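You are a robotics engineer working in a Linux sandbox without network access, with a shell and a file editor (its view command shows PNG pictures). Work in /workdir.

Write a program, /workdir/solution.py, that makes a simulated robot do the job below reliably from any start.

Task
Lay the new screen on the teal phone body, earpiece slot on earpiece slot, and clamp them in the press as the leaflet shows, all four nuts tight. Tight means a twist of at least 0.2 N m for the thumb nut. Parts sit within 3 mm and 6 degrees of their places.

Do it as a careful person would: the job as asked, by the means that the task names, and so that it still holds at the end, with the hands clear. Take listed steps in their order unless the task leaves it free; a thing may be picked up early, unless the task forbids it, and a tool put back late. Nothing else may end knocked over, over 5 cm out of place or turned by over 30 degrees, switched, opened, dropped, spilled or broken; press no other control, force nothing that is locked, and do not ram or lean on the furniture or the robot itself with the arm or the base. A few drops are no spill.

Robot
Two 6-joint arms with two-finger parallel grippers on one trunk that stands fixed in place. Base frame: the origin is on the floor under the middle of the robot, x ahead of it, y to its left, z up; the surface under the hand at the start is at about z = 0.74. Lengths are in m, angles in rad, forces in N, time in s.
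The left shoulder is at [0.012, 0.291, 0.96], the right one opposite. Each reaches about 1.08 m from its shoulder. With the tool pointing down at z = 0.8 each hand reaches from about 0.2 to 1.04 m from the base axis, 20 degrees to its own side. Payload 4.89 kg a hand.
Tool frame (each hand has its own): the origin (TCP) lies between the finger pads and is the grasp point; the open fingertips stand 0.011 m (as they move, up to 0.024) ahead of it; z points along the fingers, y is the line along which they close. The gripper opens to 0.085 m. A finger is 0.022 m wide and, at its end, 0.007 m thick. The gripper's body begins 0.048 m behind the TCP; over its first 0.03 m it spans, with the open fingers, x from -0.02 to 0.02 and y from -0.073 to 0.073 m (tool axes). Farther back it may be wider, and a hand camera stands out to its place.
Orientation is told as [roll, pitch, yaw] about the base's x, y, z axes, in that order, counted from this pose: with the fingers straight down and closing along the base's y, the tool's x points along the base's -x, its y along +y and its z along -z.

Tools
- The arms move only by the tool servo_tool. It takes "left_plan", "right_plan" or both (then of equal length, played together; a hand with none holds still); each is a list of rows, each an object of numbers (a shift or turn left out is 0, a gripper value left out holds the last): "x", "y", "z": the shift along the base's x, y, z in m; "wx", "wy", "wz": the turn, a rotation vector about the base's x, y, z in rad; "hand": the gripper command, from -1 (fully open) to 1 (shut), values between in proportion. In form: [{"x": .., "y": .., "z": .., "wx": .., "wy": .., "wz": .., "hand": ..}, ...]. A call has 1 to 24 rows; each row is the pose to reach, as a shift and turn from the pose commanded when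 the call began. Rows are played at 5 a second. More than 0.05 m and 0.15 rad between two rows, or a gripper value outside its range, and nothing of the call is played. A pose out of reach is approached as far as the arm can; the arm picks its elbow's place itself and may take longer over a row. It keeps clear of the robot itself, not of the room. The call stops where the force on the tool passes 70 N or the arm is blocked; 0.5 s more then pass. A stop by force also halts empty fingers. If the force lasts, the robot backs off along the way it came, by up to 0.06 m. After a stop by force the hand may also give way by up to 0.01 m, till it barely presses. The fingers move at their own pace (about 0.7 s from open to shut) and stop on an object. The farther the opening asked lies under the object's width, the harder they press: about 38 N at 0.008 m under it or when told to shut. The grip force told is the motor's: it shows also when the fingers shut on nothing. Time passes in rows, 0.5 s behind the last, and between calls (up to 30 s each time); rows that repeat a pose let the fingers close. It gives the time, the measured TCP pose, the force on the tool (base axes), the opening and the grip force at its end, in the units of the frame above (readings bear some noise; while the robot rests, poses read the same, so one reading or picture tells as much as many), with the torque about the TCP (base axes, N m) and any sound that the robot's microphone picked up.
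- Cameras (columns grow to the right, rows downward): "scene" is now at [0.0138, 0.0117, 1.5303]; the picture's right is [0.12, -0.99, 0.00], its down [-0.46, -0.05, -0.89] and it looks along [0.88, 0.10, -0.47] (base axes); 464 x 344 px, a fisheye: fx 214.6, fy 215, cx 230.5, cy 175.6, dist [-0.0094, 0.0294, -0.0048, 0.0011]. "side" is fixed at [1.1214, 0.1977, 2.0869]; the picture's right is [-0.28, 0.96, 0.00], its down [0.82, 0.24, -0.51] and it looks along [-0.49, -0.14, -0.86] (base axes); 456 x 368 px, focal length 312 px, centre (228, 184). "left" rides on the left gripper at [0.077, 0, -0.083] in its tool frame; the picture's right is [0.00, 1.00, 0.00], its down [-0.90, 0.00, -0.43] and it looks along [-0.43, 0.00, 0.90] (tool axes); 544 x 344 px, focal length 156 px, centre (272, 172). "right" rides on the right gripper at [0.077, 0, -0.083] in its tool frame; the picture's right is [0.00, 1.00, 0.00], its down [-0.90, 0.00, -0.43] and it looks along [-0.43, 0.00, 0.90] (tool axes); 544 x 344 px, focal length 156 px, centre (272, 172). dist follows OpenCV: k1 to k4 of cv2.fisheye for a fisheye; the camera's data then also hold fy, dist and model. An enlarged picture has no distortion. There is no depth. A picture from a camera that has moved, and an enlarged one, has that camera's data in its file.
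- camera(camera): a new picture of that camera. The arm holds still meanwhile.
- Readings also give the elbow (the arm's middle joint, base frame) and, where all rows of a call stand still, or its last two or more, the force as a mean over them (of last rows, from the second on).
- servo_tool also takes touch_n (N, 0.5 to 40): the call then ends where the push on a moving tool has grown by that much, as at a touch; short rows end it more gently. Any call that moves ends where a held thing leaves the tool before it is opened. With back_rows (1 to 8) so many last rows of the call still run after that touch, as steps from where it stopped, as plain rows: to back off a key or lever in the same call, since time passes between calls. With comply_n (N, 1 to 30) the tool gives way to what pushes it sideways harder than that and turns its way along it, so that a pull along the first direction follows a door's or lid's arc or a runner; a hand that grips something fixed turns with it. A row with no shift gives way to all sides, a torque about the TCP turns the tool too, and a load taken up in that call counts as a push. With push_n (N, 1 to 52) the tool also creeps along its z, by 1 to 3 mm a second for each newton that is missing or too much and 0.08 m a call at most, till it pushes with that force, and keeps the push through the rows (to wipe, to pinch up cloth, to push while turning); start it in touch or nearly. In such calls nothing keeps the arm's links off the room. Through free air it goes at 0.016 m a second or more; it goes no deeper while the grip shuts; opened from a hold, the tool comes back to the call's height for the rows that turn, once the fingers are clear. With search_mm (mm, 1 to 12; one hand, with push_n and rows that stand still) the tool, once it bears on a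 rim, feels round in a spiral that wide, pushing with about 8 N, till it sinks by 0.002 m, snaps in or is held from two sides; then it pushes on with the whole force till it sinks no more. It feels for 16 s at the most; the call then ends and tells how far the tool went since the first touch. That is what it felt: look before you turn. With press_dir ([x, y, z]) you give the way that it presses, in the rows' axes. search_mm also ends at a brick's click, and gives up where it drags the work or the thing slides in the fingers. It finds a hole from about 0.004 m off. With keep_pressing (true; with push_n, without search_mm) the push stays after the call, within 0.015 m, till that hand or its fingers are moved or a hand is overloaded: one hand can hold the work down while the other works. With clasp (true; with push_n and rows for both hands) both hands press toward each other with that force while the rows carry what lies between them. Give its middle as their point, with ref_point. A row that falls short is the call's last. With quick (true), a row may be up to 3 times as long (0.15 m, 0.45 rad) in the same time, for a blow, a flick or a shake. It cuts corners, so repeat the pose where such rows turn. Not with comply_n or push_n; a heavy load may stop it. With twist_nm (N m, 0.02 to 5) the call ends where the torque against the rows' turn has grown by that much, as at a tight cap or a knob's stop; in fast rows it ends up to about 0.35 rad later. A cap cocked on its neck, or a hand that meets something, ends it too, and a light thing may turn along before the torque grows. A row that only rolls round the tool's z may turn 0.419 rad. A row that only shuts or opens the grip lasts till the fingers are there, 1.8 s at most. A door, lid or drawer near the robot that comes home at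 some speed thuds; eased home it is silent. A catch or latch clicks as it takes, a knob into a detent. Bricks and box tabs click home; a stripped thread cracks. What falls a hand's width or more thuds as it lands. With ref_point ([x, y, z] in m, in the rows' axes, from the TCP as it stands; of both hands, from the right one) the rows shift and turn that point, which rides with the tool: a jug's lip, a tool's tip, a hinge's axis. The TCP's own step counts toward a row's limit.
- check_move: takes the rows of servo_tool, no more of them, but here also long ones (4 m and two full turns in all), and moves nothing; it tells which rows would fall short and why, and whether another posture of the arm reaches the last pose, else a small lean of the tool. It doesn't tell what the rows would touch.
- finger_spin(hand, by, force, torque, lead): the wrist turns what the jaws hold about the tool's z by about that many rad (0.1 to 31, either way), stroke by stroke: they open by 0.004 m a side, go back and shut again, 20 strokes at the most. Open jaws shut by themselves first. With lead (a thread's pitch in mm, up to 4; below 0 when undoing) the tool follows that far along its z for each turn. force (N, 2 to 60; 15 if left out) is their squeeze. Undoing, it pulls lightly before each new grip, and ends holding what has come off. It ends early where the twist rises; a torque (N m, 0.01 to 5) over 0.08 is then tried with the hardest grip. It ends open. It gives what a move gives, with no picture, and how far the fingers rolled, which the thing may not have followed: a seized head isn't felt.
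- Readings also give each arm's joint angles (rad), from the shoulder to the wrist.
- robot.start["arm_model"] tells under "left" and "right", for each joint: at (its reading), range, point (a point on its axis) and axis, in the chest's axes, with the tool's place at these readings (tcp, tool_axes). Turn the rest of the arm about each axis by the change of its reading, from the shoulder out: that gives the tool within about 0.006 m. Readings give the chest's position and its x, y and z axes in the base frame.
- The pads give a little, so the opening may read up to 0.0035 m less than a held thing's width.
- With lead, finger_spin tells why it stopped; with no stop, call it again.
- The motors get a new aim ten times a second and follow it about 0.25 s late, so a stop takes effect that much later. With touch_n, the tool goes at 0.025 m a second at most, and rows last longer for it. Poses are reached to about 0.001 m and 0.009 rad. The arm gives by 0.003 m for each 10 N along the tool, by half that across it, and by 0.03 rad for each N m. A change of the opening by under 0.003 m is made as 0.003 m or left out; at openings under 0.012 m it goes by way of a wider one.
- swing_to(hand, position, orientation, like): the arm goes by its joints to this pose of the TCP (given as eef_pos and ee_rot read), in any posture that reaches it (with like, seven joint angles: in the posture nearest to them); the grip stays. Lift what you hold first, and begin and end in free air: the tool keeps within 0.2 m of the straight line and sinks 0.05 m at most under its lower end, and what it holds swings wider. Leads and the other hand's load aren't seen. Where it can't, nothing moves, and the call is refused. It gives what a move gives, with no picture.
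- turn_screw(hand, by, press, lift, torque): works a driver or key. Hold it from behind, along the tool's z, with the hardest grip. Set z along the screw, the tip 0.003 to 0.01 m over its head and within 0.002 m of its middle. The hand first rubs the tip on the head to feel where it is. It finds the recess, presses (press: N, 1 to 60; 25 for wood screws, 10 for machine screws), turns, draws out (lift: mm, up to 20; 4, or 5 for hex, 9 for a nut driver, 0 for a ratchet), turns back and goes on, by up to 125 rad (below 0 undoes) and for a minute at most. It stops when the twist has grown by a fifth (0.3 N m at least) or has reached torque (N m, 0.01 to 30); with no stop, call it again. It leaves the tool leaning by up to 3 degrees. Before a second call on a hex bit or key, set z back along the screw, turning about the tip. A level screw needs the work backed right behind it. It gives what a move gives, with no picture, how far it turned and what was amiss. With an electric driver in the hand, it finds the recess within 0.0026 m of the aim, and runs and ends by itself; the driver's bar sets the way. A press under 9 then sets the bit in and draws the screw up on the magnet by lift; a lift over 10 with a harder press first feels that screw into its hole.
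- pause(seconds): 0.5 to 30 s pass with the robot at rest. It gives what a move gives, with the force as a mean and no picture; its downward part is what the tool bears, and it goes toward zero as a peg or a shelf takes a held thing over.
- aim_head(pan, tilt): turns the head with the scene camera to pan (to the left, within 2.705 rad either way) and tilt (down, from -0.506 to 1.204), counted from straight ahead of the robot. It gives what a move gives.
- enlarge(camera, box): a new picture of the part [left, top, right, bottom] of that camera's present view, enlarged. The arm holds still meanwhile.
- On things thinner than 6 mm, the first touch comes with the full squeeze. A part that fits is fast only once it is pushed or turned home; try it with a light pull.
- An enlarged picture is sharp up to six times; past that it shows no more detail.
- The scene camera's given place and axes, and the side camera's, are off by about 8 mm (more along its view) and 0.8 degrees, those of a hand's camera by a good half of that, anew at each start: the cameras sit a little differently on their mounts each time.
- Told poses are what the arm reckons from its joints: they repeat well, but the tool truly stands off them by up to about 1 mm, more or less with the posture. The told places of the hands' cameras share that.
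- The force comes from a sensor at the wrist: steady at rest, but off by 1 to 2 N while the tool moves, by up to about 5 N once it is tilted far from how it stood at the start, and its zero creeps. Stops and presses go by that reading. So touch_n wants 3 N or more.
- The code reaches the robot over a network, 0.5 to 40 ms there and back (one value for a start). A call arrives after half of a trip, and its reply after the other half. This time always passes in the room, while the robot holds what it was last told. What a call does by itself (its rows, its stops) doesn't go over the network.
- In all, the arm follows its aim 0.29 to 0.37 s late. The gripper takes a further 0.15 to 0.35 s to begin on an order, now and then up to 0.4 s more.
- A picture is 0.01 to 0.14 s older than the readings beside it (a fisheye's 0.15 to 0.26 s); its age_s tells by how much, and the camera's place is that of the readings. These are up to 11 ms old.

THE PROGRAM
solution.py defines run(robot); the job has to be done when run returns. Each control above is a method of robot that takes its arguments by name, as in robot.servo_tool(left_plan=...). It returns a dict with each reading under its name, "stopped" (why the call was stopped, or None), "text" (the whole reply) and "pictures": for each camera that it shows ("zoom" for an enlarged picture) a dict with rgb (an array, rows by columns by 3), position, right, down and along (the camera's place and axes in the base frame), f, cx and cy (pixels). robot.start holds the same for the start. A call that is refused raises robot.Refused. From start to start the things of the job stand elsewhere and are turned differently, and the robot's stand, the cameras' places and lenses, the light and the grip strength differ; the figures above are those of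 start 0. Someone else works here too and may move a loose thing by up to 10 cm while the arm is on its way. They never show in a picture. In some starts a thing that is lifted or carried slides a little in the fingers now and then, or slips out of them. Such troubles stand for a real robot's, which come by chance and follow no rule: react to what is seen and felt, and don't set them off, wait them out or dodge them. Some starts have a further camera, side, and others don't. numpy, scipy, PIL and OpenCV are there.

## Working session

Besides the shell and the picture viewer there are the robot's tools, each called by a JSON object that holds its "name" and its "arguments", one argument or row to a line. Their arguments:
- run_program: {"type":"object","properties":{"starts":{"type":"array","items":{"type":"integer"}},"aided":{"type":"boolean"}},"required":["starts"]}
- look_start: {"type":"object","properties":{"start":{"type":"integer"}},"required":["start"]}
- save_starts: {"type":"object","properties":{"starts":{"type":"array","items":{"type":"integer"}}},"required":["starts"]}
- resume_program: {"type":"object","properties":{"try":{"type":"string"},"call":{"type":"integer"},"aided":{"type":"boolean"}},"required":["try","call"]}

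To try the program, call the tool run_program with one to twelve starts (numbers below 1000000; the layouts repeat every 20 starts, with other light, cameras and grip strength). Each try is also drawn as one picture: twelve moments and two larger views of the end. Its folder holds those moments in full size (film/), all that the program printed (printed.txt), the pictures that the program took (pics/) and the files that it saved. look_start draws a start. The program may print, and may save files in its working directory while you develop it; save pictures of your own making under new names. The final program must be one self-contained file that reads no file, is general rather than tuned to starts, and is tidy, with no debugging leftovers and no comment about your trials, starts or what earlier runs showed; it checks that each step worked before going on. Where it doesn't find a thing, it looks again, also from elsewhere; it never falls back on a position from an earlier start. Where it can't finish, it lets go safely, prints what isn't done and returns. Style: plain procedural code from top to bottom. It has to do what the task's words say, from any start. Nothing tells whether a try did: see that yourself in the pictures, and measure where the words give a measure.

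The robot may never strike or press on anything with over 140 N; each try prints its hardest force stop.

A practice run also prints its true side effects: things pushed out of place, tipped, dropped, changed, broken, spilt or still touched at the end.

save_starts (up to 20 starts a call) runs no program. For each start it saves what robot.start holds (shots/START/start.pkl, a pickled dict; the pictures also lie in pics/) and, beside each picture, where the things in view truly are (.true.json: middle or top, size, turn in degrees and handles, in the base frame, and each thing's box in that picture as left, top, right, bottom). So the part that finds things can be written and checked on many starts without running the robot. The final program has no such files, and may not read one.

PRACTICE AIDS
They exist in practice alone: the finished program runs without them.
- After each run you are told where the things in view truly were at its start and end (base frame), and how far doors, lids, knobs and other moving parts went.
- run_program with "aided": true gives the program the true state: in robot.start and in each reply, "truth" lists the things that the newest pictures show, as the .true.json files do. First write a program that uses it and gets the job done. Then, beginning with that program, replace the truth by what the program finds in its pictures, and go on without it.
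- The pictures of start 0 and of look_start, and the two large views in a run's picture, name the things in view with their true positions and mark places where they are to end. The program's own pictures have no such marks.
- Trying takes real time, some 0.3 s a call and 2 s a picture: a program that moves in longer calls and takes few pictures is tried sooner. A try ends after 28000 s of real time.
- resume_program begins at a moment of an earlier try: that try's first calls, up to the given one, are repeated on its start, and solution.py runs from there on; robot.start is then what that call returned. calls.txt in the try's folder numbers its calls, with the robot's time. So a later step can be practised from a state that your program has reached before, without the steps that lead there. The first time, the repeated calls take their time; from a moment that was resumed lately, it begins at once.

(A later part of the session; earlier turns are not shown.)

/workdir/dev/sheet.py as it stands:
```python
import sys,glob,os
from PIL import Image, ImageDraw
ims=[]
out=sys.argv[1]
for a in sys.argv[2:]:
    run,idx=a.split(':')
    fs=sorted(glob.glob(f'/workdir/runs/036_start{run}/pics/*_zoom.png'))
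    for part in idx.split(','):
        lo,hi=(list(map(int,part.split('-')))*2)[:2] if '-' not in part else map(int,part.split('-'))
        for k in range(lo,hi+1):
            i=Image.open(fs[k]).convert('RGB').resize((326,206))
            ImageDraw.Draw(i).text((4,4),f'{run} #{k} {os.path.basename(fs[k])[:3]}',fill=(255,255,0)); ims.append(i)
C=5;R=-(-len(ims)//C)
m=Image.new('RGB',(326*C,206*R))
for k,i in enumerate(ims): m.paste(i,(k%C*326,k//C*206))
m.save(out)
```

View /workdir/m1.png

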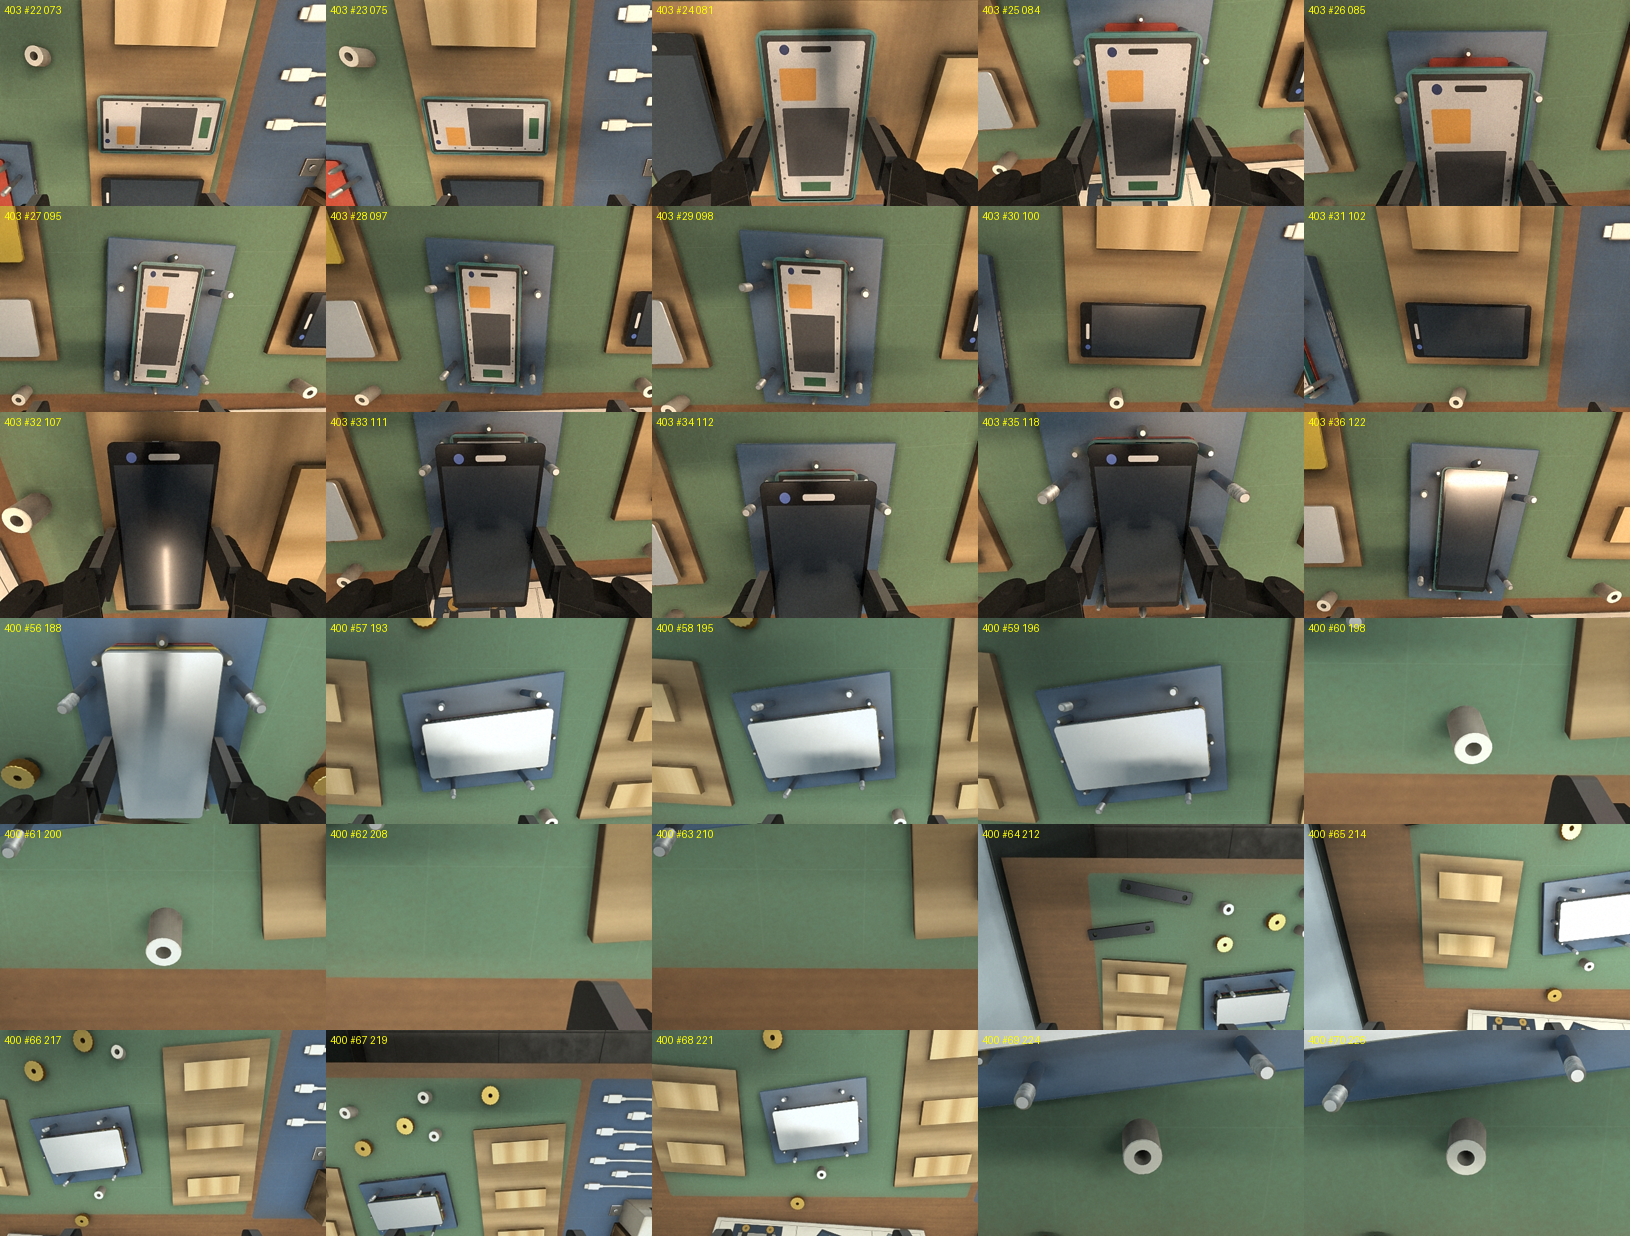

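View /workdir/m2.png

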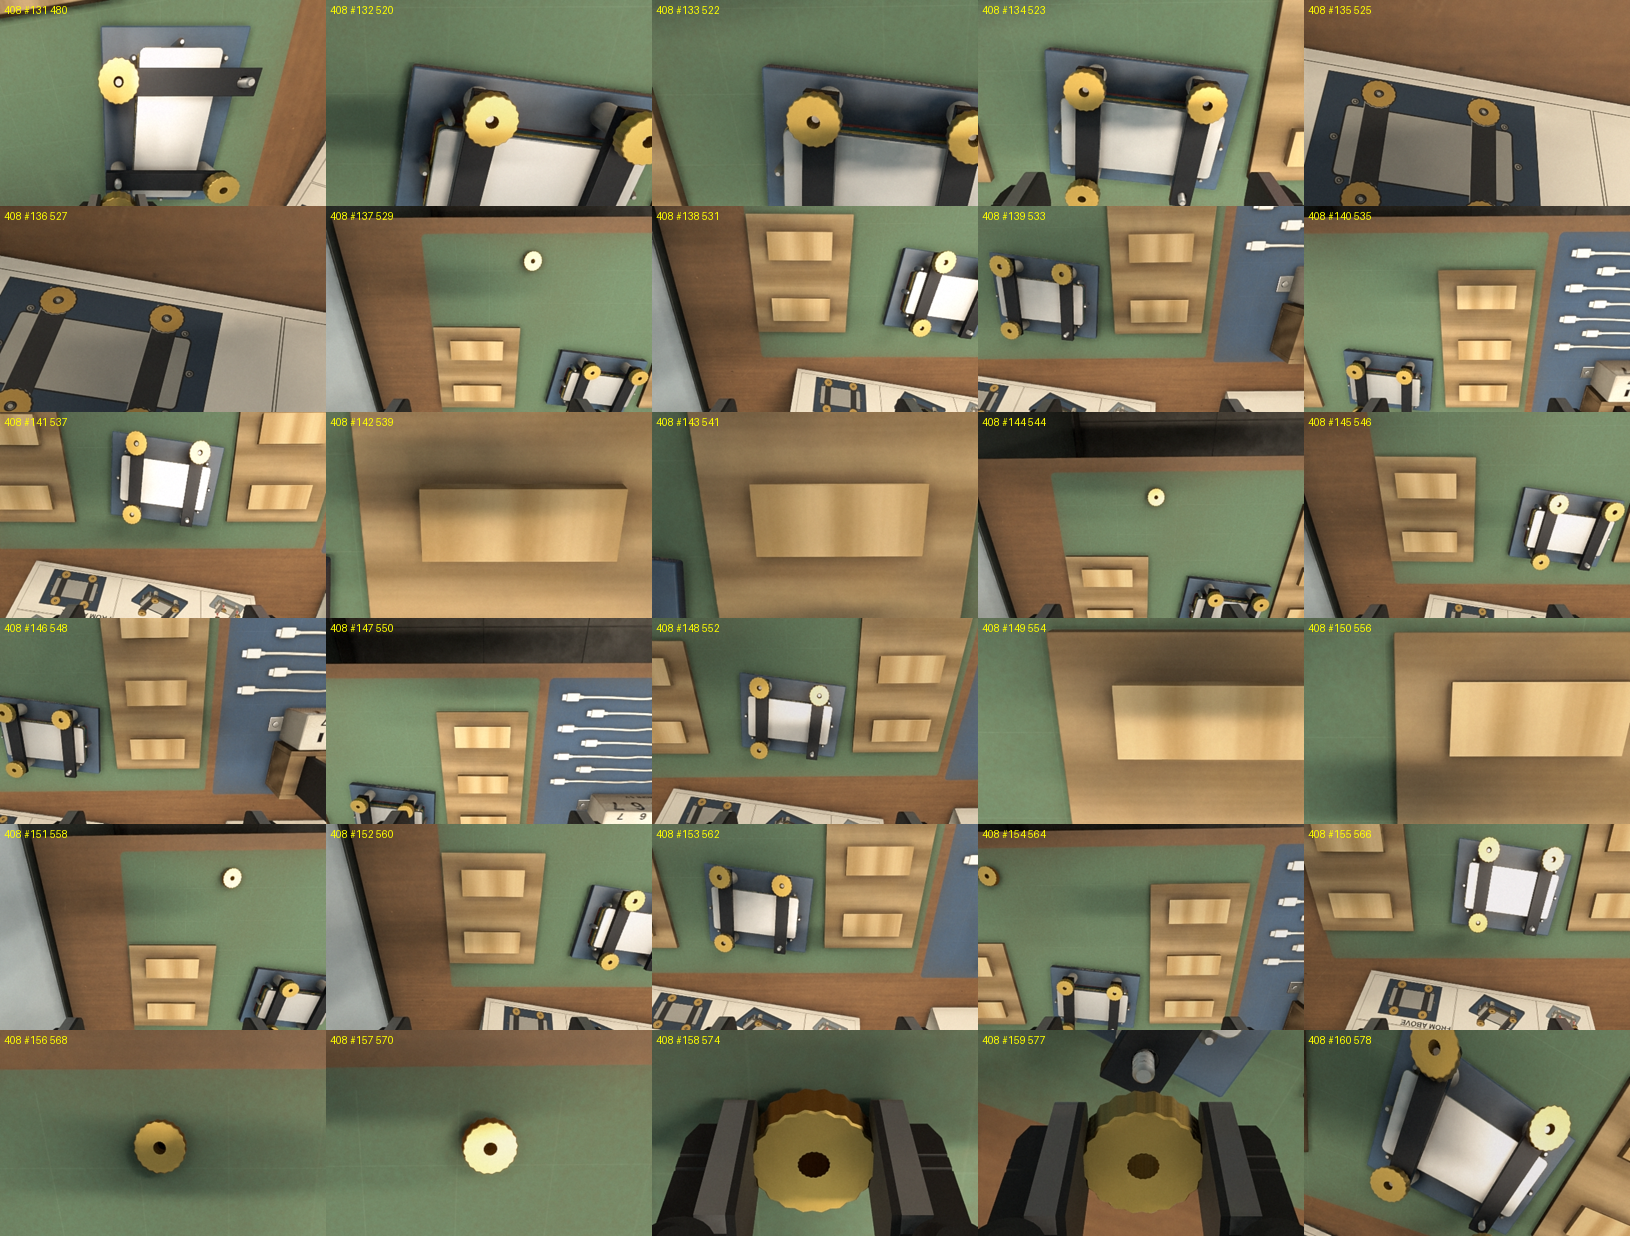

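View /workdir/m3.png

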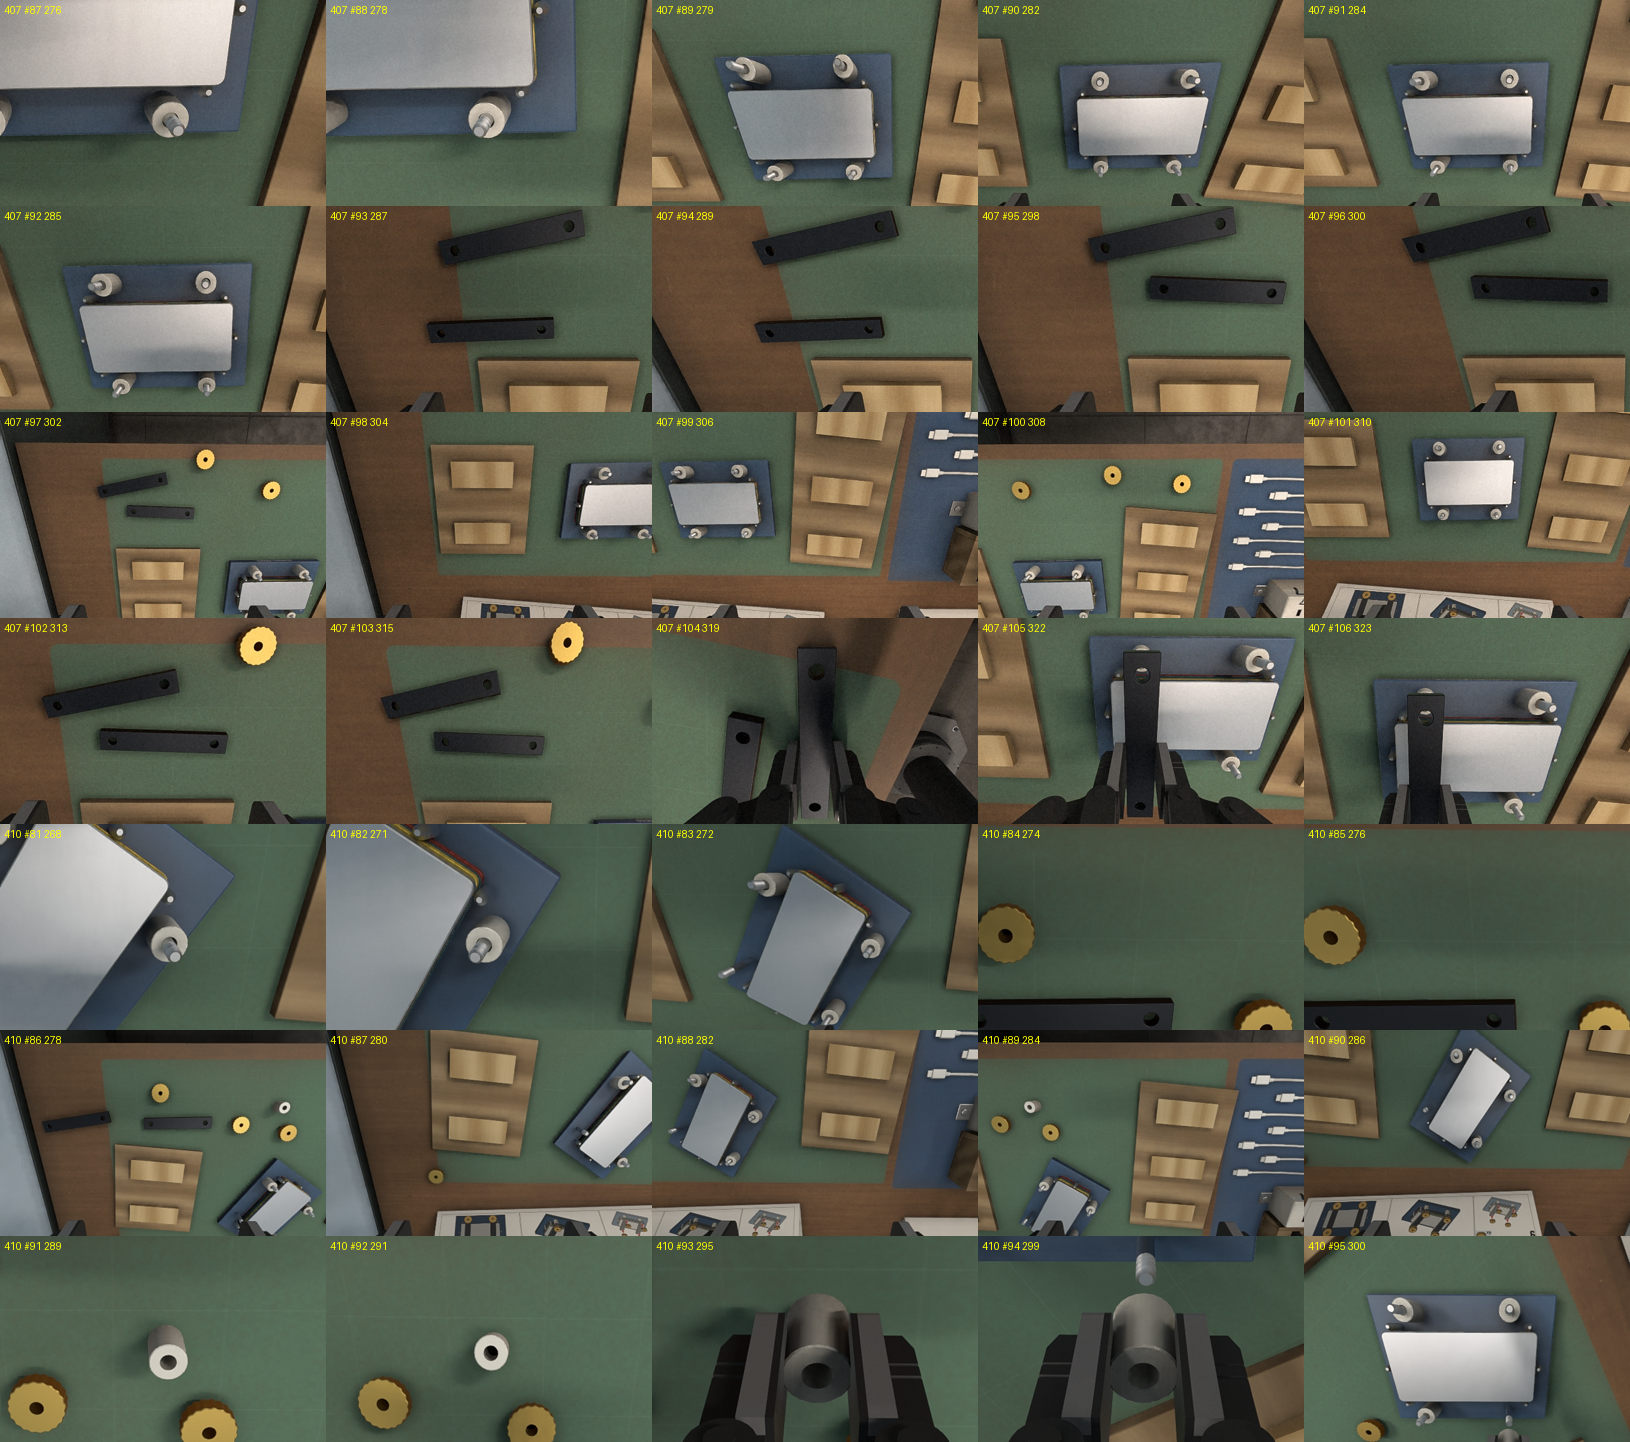

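```bash
cd /workdir && sed -n 330,375p solution.py; grep -n "^def " solution.py | sed -n 38,100p | tr '\n' ' '; awk '/^def survey_views|^def look_round|^def survey/,/^def locate/' solution.py | head -150
```

```text
               for _, colour, _ in patches(kind, x, y, tumbled)}
    spectra["unseen"] = fft.rfft2((~seen).astype(np.float32), shape)
    points = points[cells:-cells, cells:-cells]
    yaws = [0.0] if kind in BORE else np.radians(np.arange(0, 360 if kind == "body" else 180, 5))
    scores = []
    for yaw in yaws:
        kernels = {colour: np.zeros(x.shape, np.float32) for colour in spectra}
        along, across = x * np.cos(yaw) + y * np.sin(yaw), y * np.cos(yaw) - x * np.sin(yaw)
        for mask, colour, weight in patches(kind, along, across, tumbled):
            kernels[colour] += weight * mask / mask.sum()
            kernels["unseen"] += 0.5 * min(weight, 0) * mask / mask.sum()
        total = sum(spectra[colour] * fft.rfft2(kernels[colour], shape) for colour in spectra)
        scores.append(fft.irfft2(total, shape)[2 * cells:seen.shape[0], 2 * cells:seen.shape[1]])
    scores = np.array(scores)
    best, found = scores.max(axis=0), []
    while best.max() > 0.35 and len(found) < 12:
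        i, j = np.unravel_index(best.argmax(), best.shape)
        found.append((best[i, j], flat_pose(*points[i, j, :2], floor, yaws[scores[:, i, j].argmax()])))
        local = np.abs(apply(inverse(found[-1][1]), points))
        best[(local[..., 0] < 0.7 * length + 0.006) & (local[..., 1] < 0.7 * width + 0.004)] = 0
    return found


def circle(x, radius, z, count):
    """Points on a circle with their normals and tangents; a negative radius makes it a hole."""
    turn = np.linspace(0, 2 * np.pi, count, endpoint=False)
    out = np.column_stack([np.cos(turn), np.sin(turn), 0 * turn])
    return np.hstack([out * radius + (x, 0, z), out, np.cross((0, 0, 1), out)])


def rectangle(x, length, width, z, corner, sign=1):
    """Points on a rectangle's sides with their normals and tangents; sign -1 makes it a hole."""
    rim = []
    for axis, (extent, span) in enumerate(((length, width), (width, length))):
        for side in (-1, 1):
            for offset in np.linspace(corner - span / 2, span / 2 - corner, max(12, int(span / 0.003))):
                if span > 2 * corner:
                    rim.append(np.r_[np.roll([side * extent / 2, offset], axis) + (x, 0), z,
                                     np.roll([side * sign, 0], axis), 0, np.roll([0, 1], axis), 0])
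    return np.array(rim)


def facing(rim, eye):
    """How squarely the wall under each point of a rim faces the eye, from -1 to 1."""
    return np.sum((eye - rim[:, :3]) * rim[:, 3:6], axis=1) / np.linalg.norm(eye - rim[:, :3], axis=1)

413:def outline(kind, place, eye): 437:def find_edges(view, kind, place, reach, covers=()): 474:def edge_errors(view, place, edges, mount=None): 480:def fit(views, kind, place, slack, reach=0.004, covers=()): 516:def arm_heading(hand): 522:def arm_room(hand): 535:def hand_points(opening): 548:def block(kind, place): 558:def stud_blocks(): 563:def blocks_near(thing, place): 574:def blocks_around(thing, place): 579:def beside(points, place, length, width, rounding, _): 585:def hand_room(points, blocks): 592:def sunk(points, blocks): 598:def fingers_at(x, z, lean, turn, opening): 603:def grips(kind): 613:def has_fallen(thing): 621:def fallen_grips(thing): 647:def crowding(hand, opening, blocks): 661:def width_in(kind, grip): 666:def opening_for(kind, grip=np.eye(4)): 670:def poses_like(kind, place): 676:def goal_cost(thing, goal, grip): 691:def failures(hand): 696:def plan_grip(thing, goals, upright): 715:def next_grip_cost(kind, place): 723:def plan_righting(thing, spots): 752:def call(tool, **arguments): 757:def hand_now(side="right"): 761:def opening_now(): 765:def grip_value(opening): 769:def path(start, goal, step=0.045): 779:def play(poses, opening=None, side="right", **options): 796:def move(goal, opening=None, step=0.045): 800:def settle(goal, within): 809:def set_opening(opening): 813:def travel_height(): 818:def at_height(hand, z): 822:def rise(z): 827:def travel(goal, opening=None): 843:def free_room(hand): 847:def lower(goal, overshoot=0.003, force=4.0, **options): 860:def look(middle, radius): 874:def look_wide(): 880:def viewpoint(x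, y, height, yaw=0.0): 890:def find_wall(view): 898:def find_leaflet(views): 913:def find_base(): 928:def sight_base(view, guess, radius, unsure): 946:def locate_base(guess, radius, unsure=0.0): 954:def feel_table(): 969:def calibrate(): 996:def face_label(): 1010:def covers_point(kind, place, point, margin): 1015:def on_press(place): 1019:def free_seats(kind): 1026:def next_step(): 1030:def on_plate(view): 1043:def candidates(view, kind): 1069:def doubts(kind, place): 1074:def survey(misses=0): 1098:def get_ready(): 1115:def level_slack(kind, along): def survey(misses=0):
    """Look over the whole mat, from elsewhere after each miss, and list the parts still to be placed.

    What else looks like a part before the work has begun is something else.
    """
    views, shift = [], 0.06 * (misses > 0) * np.array([np.cos(2.4 * misses), np.sin(2.4 * misses)])
    for offset in ((-0.14, -0.2), (0.02, -0.2), (0.02, 0.15), (-0.14, 0.15), (0.05, 0.0)):
        travel(viewpoint(*bench["base"][:2, 3] + offset + shift, 0.28), WIDEST)
        views.append(look(np.r_[hand_now()[:2, 3] + (0.04, 0.0), bench["table"]], 0.18))
    bench["loose"] = []
    for kind in LAYERS + ("bar", "nut", "sleeve"):
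        count = len(free_seats(kind))
        found = [hit for view in views if count for hit in candidates(view, kind)]
        for _, place in sorted(found, key=lambda hit: 0.35 * doubts(kind, hit[1]) - hit[0]):
            if any(covers_point(thing["kind"], thing["pose"], place[:3, 3], 0.008) for thing in bench["loose"]):
                continue
            if count:
                bench["loose"].append({"kind": kind, "pose": place})
                count -= 1
            elif not bench["rests"] and not doubts(kind, place):
                bench["mistaken"].append((kind, place))
    return views


def get_ready():
    park = path(hand_now("left"), flat_pose(0.45, 0.42, 1.08))
    play(park, side="left")
    for _ in range(4):
        wide = find_base()
        if feel_table() and calibrate():
            break
    else:
        raise Trouble("the hand camera could not be calibrated on the base")
    find_wall(wide)
    face_label()
    find_leaflet(survey())
    bench["rests"] = [thing["pose"] for thing in bench["loose"] if thing["kind"] in LAYERS]


# --------------------------------------------------------- finding one part

def level_slack(kind, along):
    return along, along, 0.0, 0.0, 0.0, 0.0 if kind in BORE else 0.1


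def look_at(kind, place, margin):
    return look(middle_of(kind, place), SIZE[kind][0] / 2 + margin)


def placed_parts():
    return [(kind, bench["base"] @ seat) for kind, seat in bench["placed"]]


def follow_base(covers=()):
    """Measure the base again from where the hand is. False if it has been moved."""
    view = look(bench["base"][:3, 3], 0.1)
    place, quality = fit([view], "base", bench["base"], level_slack("base", 0.003), 0.003,
                         list(covers) + placed_parts())
    if quality > 0.6:
        bench["base"] = place
    return quality > 0.6


def refind_base():
    for height in (0.16, 0.25):
        travel(viewpoint(*bench["base"][:2, 3] - (0.03, 0.0), height))
        if locate_base(bench["base"], 0.12):
            return
    raise Trouble("the press base is lost from sight")


def earpiece_first(views, place):
    """The screen's pose with its x toward the light earpiece slot."""
    x, y = np.meshgrid(SLOT + np.arange(-0.007, 0.0071, 0.001), np.linspace(-0.005, 0.005, 5))
    ends, contrasts = poses_like("pad", place), []
    for end in ends:
        strip = apply(end, np.stack([x, y, 0 * x + SIZE["screen"][2]], axis=-1))
        light = np.mean([sample(view, project(view, strip)) for view in views], axis=(0, 1, 3))
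        contrasts.append(np.max(light[4:-4] - np.maximum(light[:-8], light[8:])))
    return ends[np.argmax(contrasts)]


def sightings(views, kind, guess, tumbled):
    """Level poses near a guess on which two pictures agree, nearest first."""
    eyes = [true_camera(view)[:3, 3] for view in views]
    top, foot = np.array([0, 0, face_height(kind, tumbled)]), footing(kind, guess)
    hits = [detect(view, kind, foot[:2, 3], (0.04, 0.04), foot[2, 3], tumbled)[:3] for view in views]
    found = []
    for (_, first), (_, second) in product(*hits):
        rays = np.column_stack([first[:3, 3] + top - eyes[0], eyes[1] - second[:3, 3] - top])
        shares = np.linalg.lstsq(rays, eyes[1] - eyes[0], rcond=None)[0]
        point = eyes[0] + shares[0] * rays[:, 0] - top
        miss = np.linalg.norm(rays @ shares - eyes[1] + eyes[0])
        if miss < 0.008 and -0.02 < point[2] - bench["table"] < 0.08:
            found.append(flat_pose(*point, yaw_of(first)))
    return sorted(found, key=lambda place: apart(place, foot))


def fit_flat(views, kind, place):
    """Fit a flat part that may lie at any height and tilt.

    A bar is too narrow for its tilt to show well, so any but level has to fit clearly better.
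    """
    slack, best = np.array([0.008, 0.008, 0.008, 0.3, 0.3, 0.1]), (place, 0.0)
    if kind not in LAYERS:
        best = fit(views, kind, level(place), slack * (1, 1, 1, 0, 0, 1), 0.005)
    for tilt in product((0, -1, 1, -2, 2), (0, -1, 1), (0,)):
        if best[1] < 0.8:
            fitted, quality = fit(views, kind, place @ pose((0, 0, 0), tilt * slack[3:]), slack, 0.005)
            best = max(best, (fitted, quality - 0.1 * (kind not in LAYERS)), key=lambda tried: tried[1])
    return fit(views, kind, earpiece_first(views, best[0]), slack, 0.002) if kind == "screen" else best


def fit_round(views, kind, place):
    """Fit a round part that may stand, lean, lie or be upside down. Any but upright has to fit clearly better."""
    middle = pose((0, 0, face_height(kind, True)))

    def fit_from(tilt, yaw):
        start = hand_pose((place @ middle)[:3, 3], np.radians((0, tilt, yaw))) @ inverse(middle)
        slack = (0.008, 0.008, 0.008, 0.3, 0.3, 0.0) if tilt % 180 else (0.008, 0.008, 0.008, 0.0, 0.0, 0.0)
        fitted, quality = fit(views, kind, start, slack, 0.005)
        if tilt % 180 and quality > 0.3:
            fitted, quality = fit(views, kind, fitted, slack, 0.003)
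        return fitted, quality - (0.0 if tilt == 0 else 0.05 if kind == "nut" else 0.12)

    best = fit_from(0, 0)
    if best[1] > FOUND and seat_under(kind, best[0], 0.009) is not None:
        return best
    for tilt, yaw in [(180, 0)] * (kind == "nut") + list(product((90, 42), range(0, 360, 30))):
        if tilt == 180 or best[1] < 0.75:
            best = max(best, fit_from(tilt, yaw), key=lambda fitted: fitted[1])
    if kind == "sleeve" and tilt_of(best[0]) > np.pi / 2:
        return best[0] @ pose((0, 0, SIZE[kind][2]), (np.pi, 0, 0)), best[1]
    return best


def fit_loose(views, kind, place):
    """Fit a part however it lies. A wrong colour spoils the quality, as does a place inside something else."""
    place, quality = (fit_round if kind in BORE else fit_flat)(views, kind, place)
    solid = [block(*part) for part in placed_parts() + [("base", bench["base"])]]
    if sunk(footing(kind, place)[None, :3, 3], solid) > 0.004:
        return place, 0.0
    colour = np.mean([coloured(view, kind, place) for view in views])
    return place, quality * np.interp(colour, (0.45, 0.7), (0.0, 1.0))


def laid_level(views, kind, place):
    """The pose of a part that lies level, at the height of the table or a rest if it is on one."""
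    if tilt_of(place) > (0.05 if SIZE[kind][1] > 0.03 else 0.12) or abs(place[2, 0]) * SIZE[kind][0] > 0.004:
        return place
```

```bash
cd /workdir && python3 dev/sheet.py m1.png 403:96-109 405:73-82 409:74-84; grep -n "" runs/036_start403/calls.txt | sed -n 78,96p | cut -d: -f2 | tr '\n' ';'; echo; cat dev/common.py; ls dev
```

```text
78 130.6 s servo_tool;79 130.6 s enlarge;80 130.6 s enlarge;81 132.7 s servo_tool;82 132.7 s enlarge;83 134.3 s servo_tool;84 134.3 s enlarge;85 138.4 s servo_tool;86 142.6 s servo_tool;87 144.7 s servo_tool;88 144.7 s enlarge;89 146.2 s servo_tool;90 150.1 s servo_tool;91 150.1 s enlarge;92 150.2 s enlarge;93 151.0 s servo_tool;94 151.8 s servo_tool;95 152.5 s servo_tool;96 155.5 s servo_tool;
import pickle, json, glob, time, sys
from PIL import Image
exec(''.join(open(f).read() for f in sorted(glob.glob('/workdir/src/[a-y]_*.py'))))
np.set_printoptions(precision=4,suppress=True,linewidth=170)
bench.update(table=0.74,mount=np.zeros(6),white=np.zeros(3))
CAMERA=np.array([[0,0.9027,0.4303,-0.077],[1,0,0,0],[0,0.4303,-0.9027,0.083],[0,0,0,1]]); arm['camera']=CAMERA
NAME={'press base':'base','silicone bed':'bed','bare phone body':'body','new screen':'screen','soft pad':'pad','pressure plate':'plate','clamp bar':'bar','stop sleeve':'sleeve','thumb nut':'nut'}
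def tpose(t): return flat_pose(*t['centre'][:2],t['foot_top_z'][0],np.radians(t['yaw']+(90 if t['name']=='clamp bar' else 0)))
def mv(pic,opening=0.085): return make_view(pic,told_camera(pic)@inverse(CAMERA),opening)
def loadpic(f):
    c={k:np.array(v) for k,v in json.load(open(f+'.json')).items()}; c['rgb']=np.array(Image.open(f+'.png').convert('RGB')); return c
def draw(view,kind,place,im=None,up=1,col=(255,0,255)):
    if im is None: im=cv2.resize(view['rgb'].astype(np.uint8),None,fx=up,fy=up,interpolation=cv2.INTER_CUBIC)
    P=outline(kind,place,true_camera(view)[:3,3])[0]
    for u in (project(view,apply(place,P))+0.5)*up-0.5:
        if abs(u).max()<5000: cv2.circle(im,(int(u[0]*8),int(u[1]*8)),6,col,-1,cv2.LINE_AA,3)
    return im
def grid(ims,cols,path='/workdir/m1.png',scale=1):
    ims=[np.asarray(i).astype(np.uint8) for i in ims]
    h=max(i.shape[0] for i in ims); w=max(i.shape[1] for i in ims)
    M=np.zeros((h*((len(ims)+cols-1)//cols),w*cols,3),np.uint8)
    for k,i in enumerate(ims): M[(k//cols)*h:(k//cols)*h+i.shape[0],(k%cols)*w:(k%cols)*w+i.shape[1]]=i
    if scale!=1: M=cv2.resize(M,None,fx=scale,fy=scale,interpolation=cv2.INTER_AREA)
    Image.fromarray(M).save(path)
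ba0.py
bars.pkl
colstat.py
common.py
drops.sh
e1.py
e2.py
e3.py
exp_head.py
lg.sh
lib0.py
mkexp.py
mkresume.py
mont.py
opt_age.py
opt_drop.py
opt_flat.py
opt_resume.py
sheet.py
show.py
sub.py
sum.sh
t_bar.py
t_bar2.py
t_bar3.py
t_bar4.py
t_barB.py
t_cal.py
t_cal2.py
t_det.py
t_edge.py
t_fallen.py
t_fit.py
t_model.py
t_moved.py
t_neg.py
t_neg2.py
t_nut.py
t_one.py
t_orth.py
t_plan.py
t_plate.py
t_prof.py
t_rank.py
t_rec.py
t_rec2.py
t_refit.py
t_right.py
t_room.py
t_surv.py
vis0.py
walls.py
x_bar.py
x_region.py
```

View /workdir/m1.png

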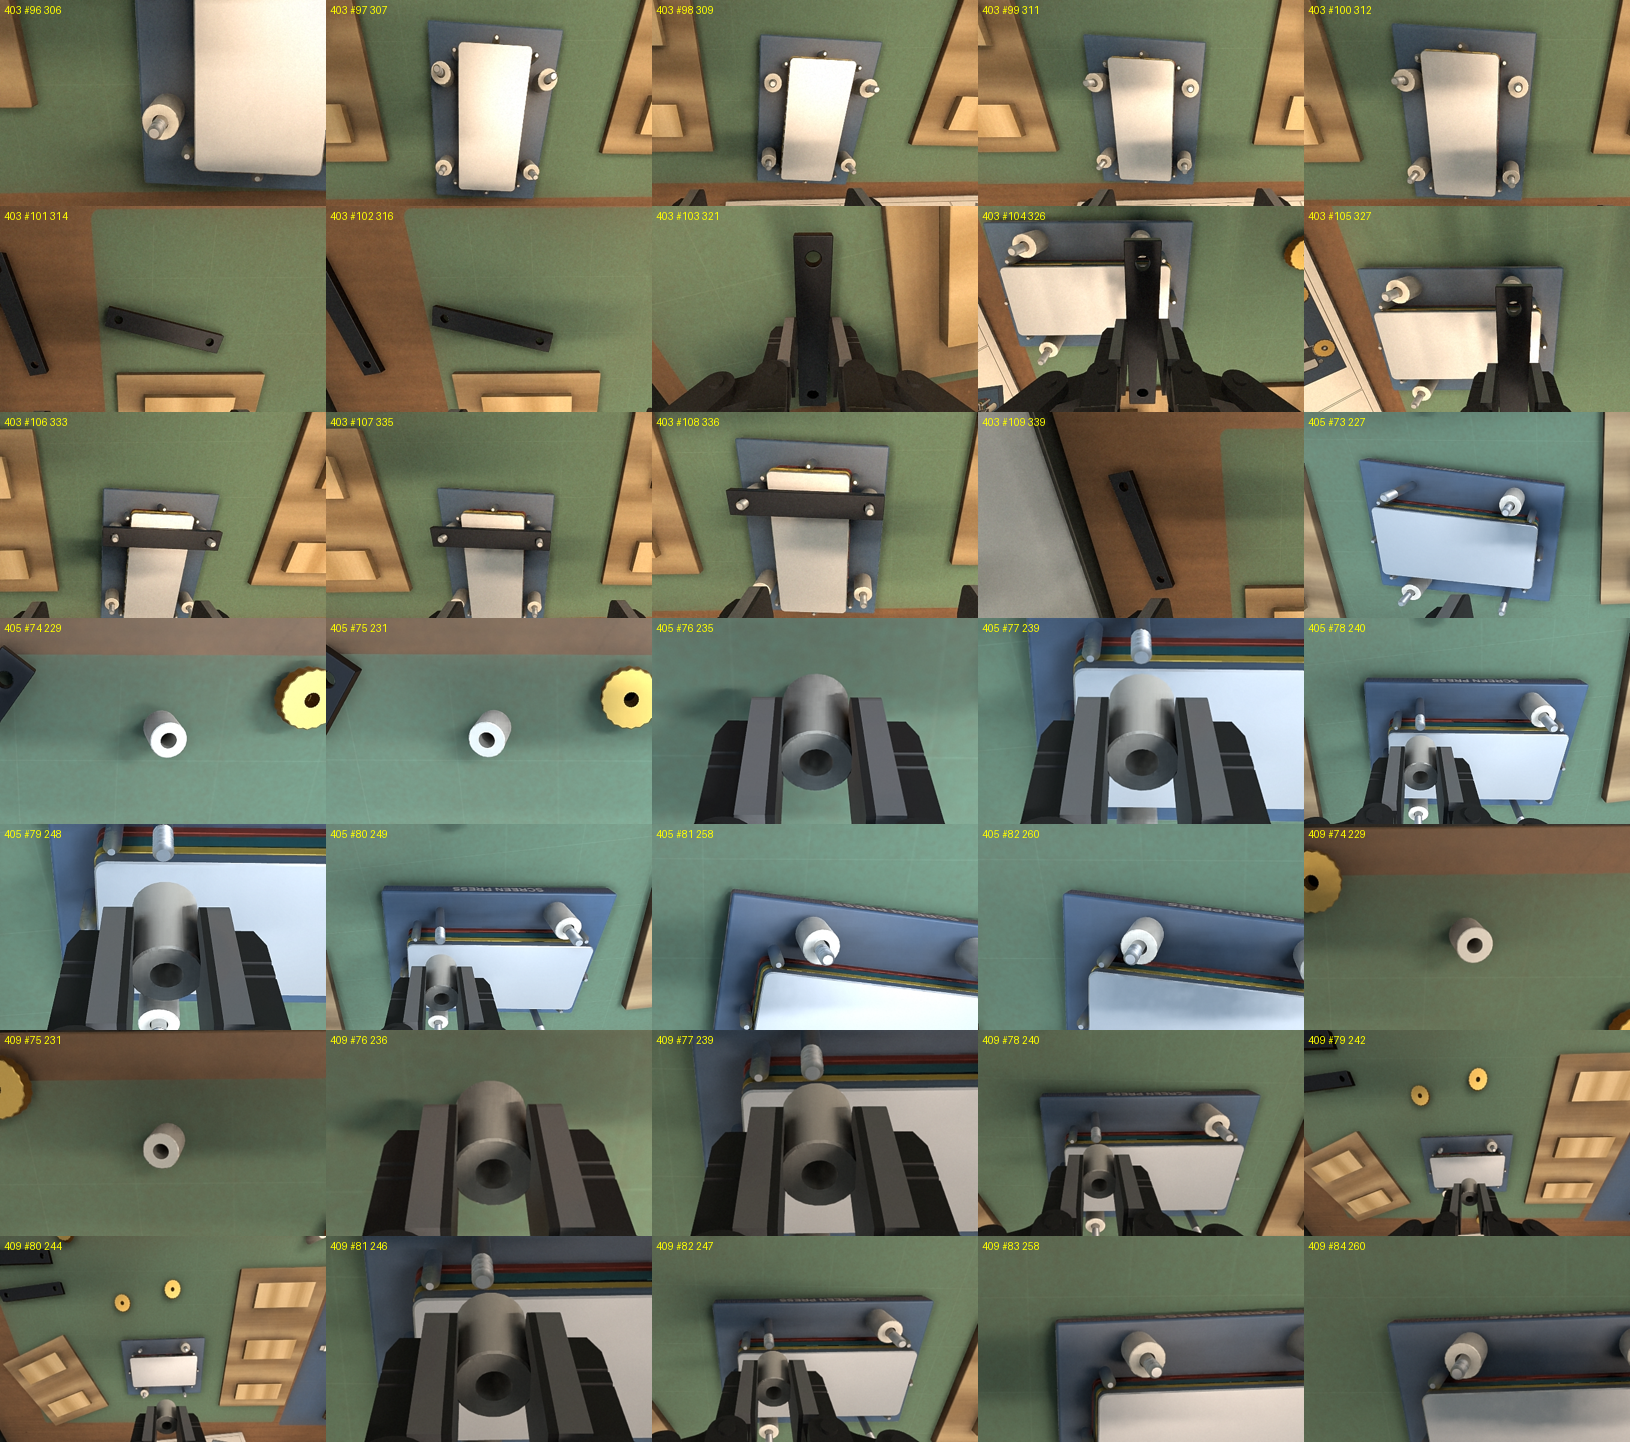

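```bash
cd /workdir && sed -n 58,80p runs/036_start403/calls.txt | tr '\n' ';'; cp solution.py final_solution_backup.py && cmp solution.py runs/036_start403/solution.py && echo same
```

```text
58 103.8 s servo_tool;59 103.8 s enlarge;60 105.4 s servo_tool;61 105.4 s enlarge;62 109.5 s servo_tool;63 113.5 s servo_tool;64 115.4 s servo_tool;65 115.4 s enlarge;66 117.0 s servo_tool;67 120.8 s servo_tool;68 120.8 s enlarge;69 120.8 s enlarge;70 121.7 s servo_tool;71 122.5 s servo_tool;72 123.2 s servo_tool;73 125.1 s servo_tool;74 126.2 s servo_tool;75 127.4 s servo_tool;76 129.0 s servo_tool;77 129.0 s enlarge;78 130.6 s servo_tool;79 130.6 s enlarge;80 130.6 s enlarge;same
```

```bash
cd /workdir && cat > solution.py <<'P'
def run(robot):
    print({k: robot.start.get(k) for k in ("t", "stopped", "right_eef_pos", "right_grip_width", "right_grasp_force", "right_ft_force")})
    print(robot.start.get("text", "")[:400])
P
```

```text
(no output)
```

{"name": "resume_program", "arguments": {
  "try": "036_start403",
  "call": 73
}}

```text
start 403: the program ran to its end; ended at 125 s after 0 calls; force stops 0; side effects: none; picture: runs/037_start403/film.png
truly, at the start (base frame, m): press base middle [0.803, -0.284, 0.766], turned 177.0 degrees; silicone bed middle [0.615, -0.077, 0.758], turned -92.0 degrees; bare phone body middle [0.705, -0.08, 0.76], turned -92.0 degrees; new screen middle [0.795, -0.082, 0.757], turned -92.0 degrees; soft pad middle [0.71, -0.475, 0.758], turned -90.0 degrees; pressure plate middle [0.8, -0.475, 0.759], turned -90.0 degrees; clamp bar middle [0.615, -0.637, 0.744], turned -80.0 degrees; clamp bar middle [0.625, -0.503, 0.744], turned 166.0 degrees; stop sleeve middle [0.876, -0.104, 0.751], turned 146.0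 degrees; stop sleeve middle [0.639, -0.357, 0.751], turned -5.0 degrees; stop sleeve middle [0.884, -0.448, 0.751], turned 0.0 degrees; stop sleeve middle [0.641, -0.195, 0.751], turned -57.0 degrees; thumb nut middle [0.627, -0.307, 0.747], turned -104.0 degrees; thumb nut middle [0.541, -0.216, 0.747], turned 27.0 degrees; thumb nut middle [0.562, -0.341, 0.747], turned -71.0 degrees; thumb nut middle [0.539, -0.058, 0.747], turned -51.0 degrees
truly, at the end (base frame, m): press base middle [0.803, -0.284, 0.766], turned 177.0 degrees; silicone bed middle [0.802, -0.284, 0.756], turned 177.0 degrees; bare phone body middle [0.803, -0.284, 0.762], turned 177.0 degrees; new screen middle [0.795, -0.082, 0.757], turned -92.0 degrees; soft pad middle [0.71, -0.475, 0.758], turned -90.0 degrees; pressure plate middle [0.8, -0.475, 0.759], turned -90.0 degrees; clamp bar middle [0.615, -0.637, 0.744], turned -80.0 degrees; clamp bar middle [0.625, -0.503, 0.744], turned 166.0 degrees; stop sleeve middle [0.876, -0.104, 0.751], turned 146.0 degrees; stop sleeve middle [0.639, -0.357, 0.751], turned -5.0 degrees; stop sleeve middle [0.884, -0.448, 0.751], turned 0.0 degrees; stop sleeve middle [0.641, -0.195, 0.751], turned -57.0 degrees; thumb nut middle [0.627, -0.307, 0.747], turned -104.0 degrees; thumb nut middle [0.541, -0.216, 0.747], turned 27.0 degrees; thumb nut middle [0.562, -0.341, 0.747], turned -71.0 degrees; thumb nut middle [0.539, -0.058, 0.747], turned -51.0 degrees
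{'t': 125.1, 'stopped': 'stopped in row 7 (right hand): the held thing left the tool; the commanded pose is now the measured one', 'right_eef_pos': [0.8031, -0.2817, 0.7988], 'right_grip_width': 0.0485, 'right_grasp_force': 0.1, 'right_ft_force': [-0.2, -0.6, -1.2]}
t: 125.1
left_eef_pos: [0.4502, 0.42, 1.0802]
left_ee_rot: [0.0, 0.0, 0.0]
left_ft_force: [0.0, -0.5, 0.0]
left_ft_torque: [0.07, 0.01, 0.01]
left_grip_width: 0.0851
left_grasp_force: 0.1
left_joint angles: [-0.351, -0.293, 0.0, 1.979, 1.684, 1.571, -0.349]
left_elbow: [-0.0529, 0.371, 1.3669]
right_eef_pos: [0.8031, -0.2817, 0.7988]
right_ee_rot: [0.017, -0.01, -0.059]
right_ft_force: [-0.2, -0.6
```

```bash
cd /workdir && cp final_solution_backup.py solution.py && cmp solution.py runs/036_start403/solution.py && echo "final restored" && wc -l solution.py
```

```text
final restored
1683 solution.py
```

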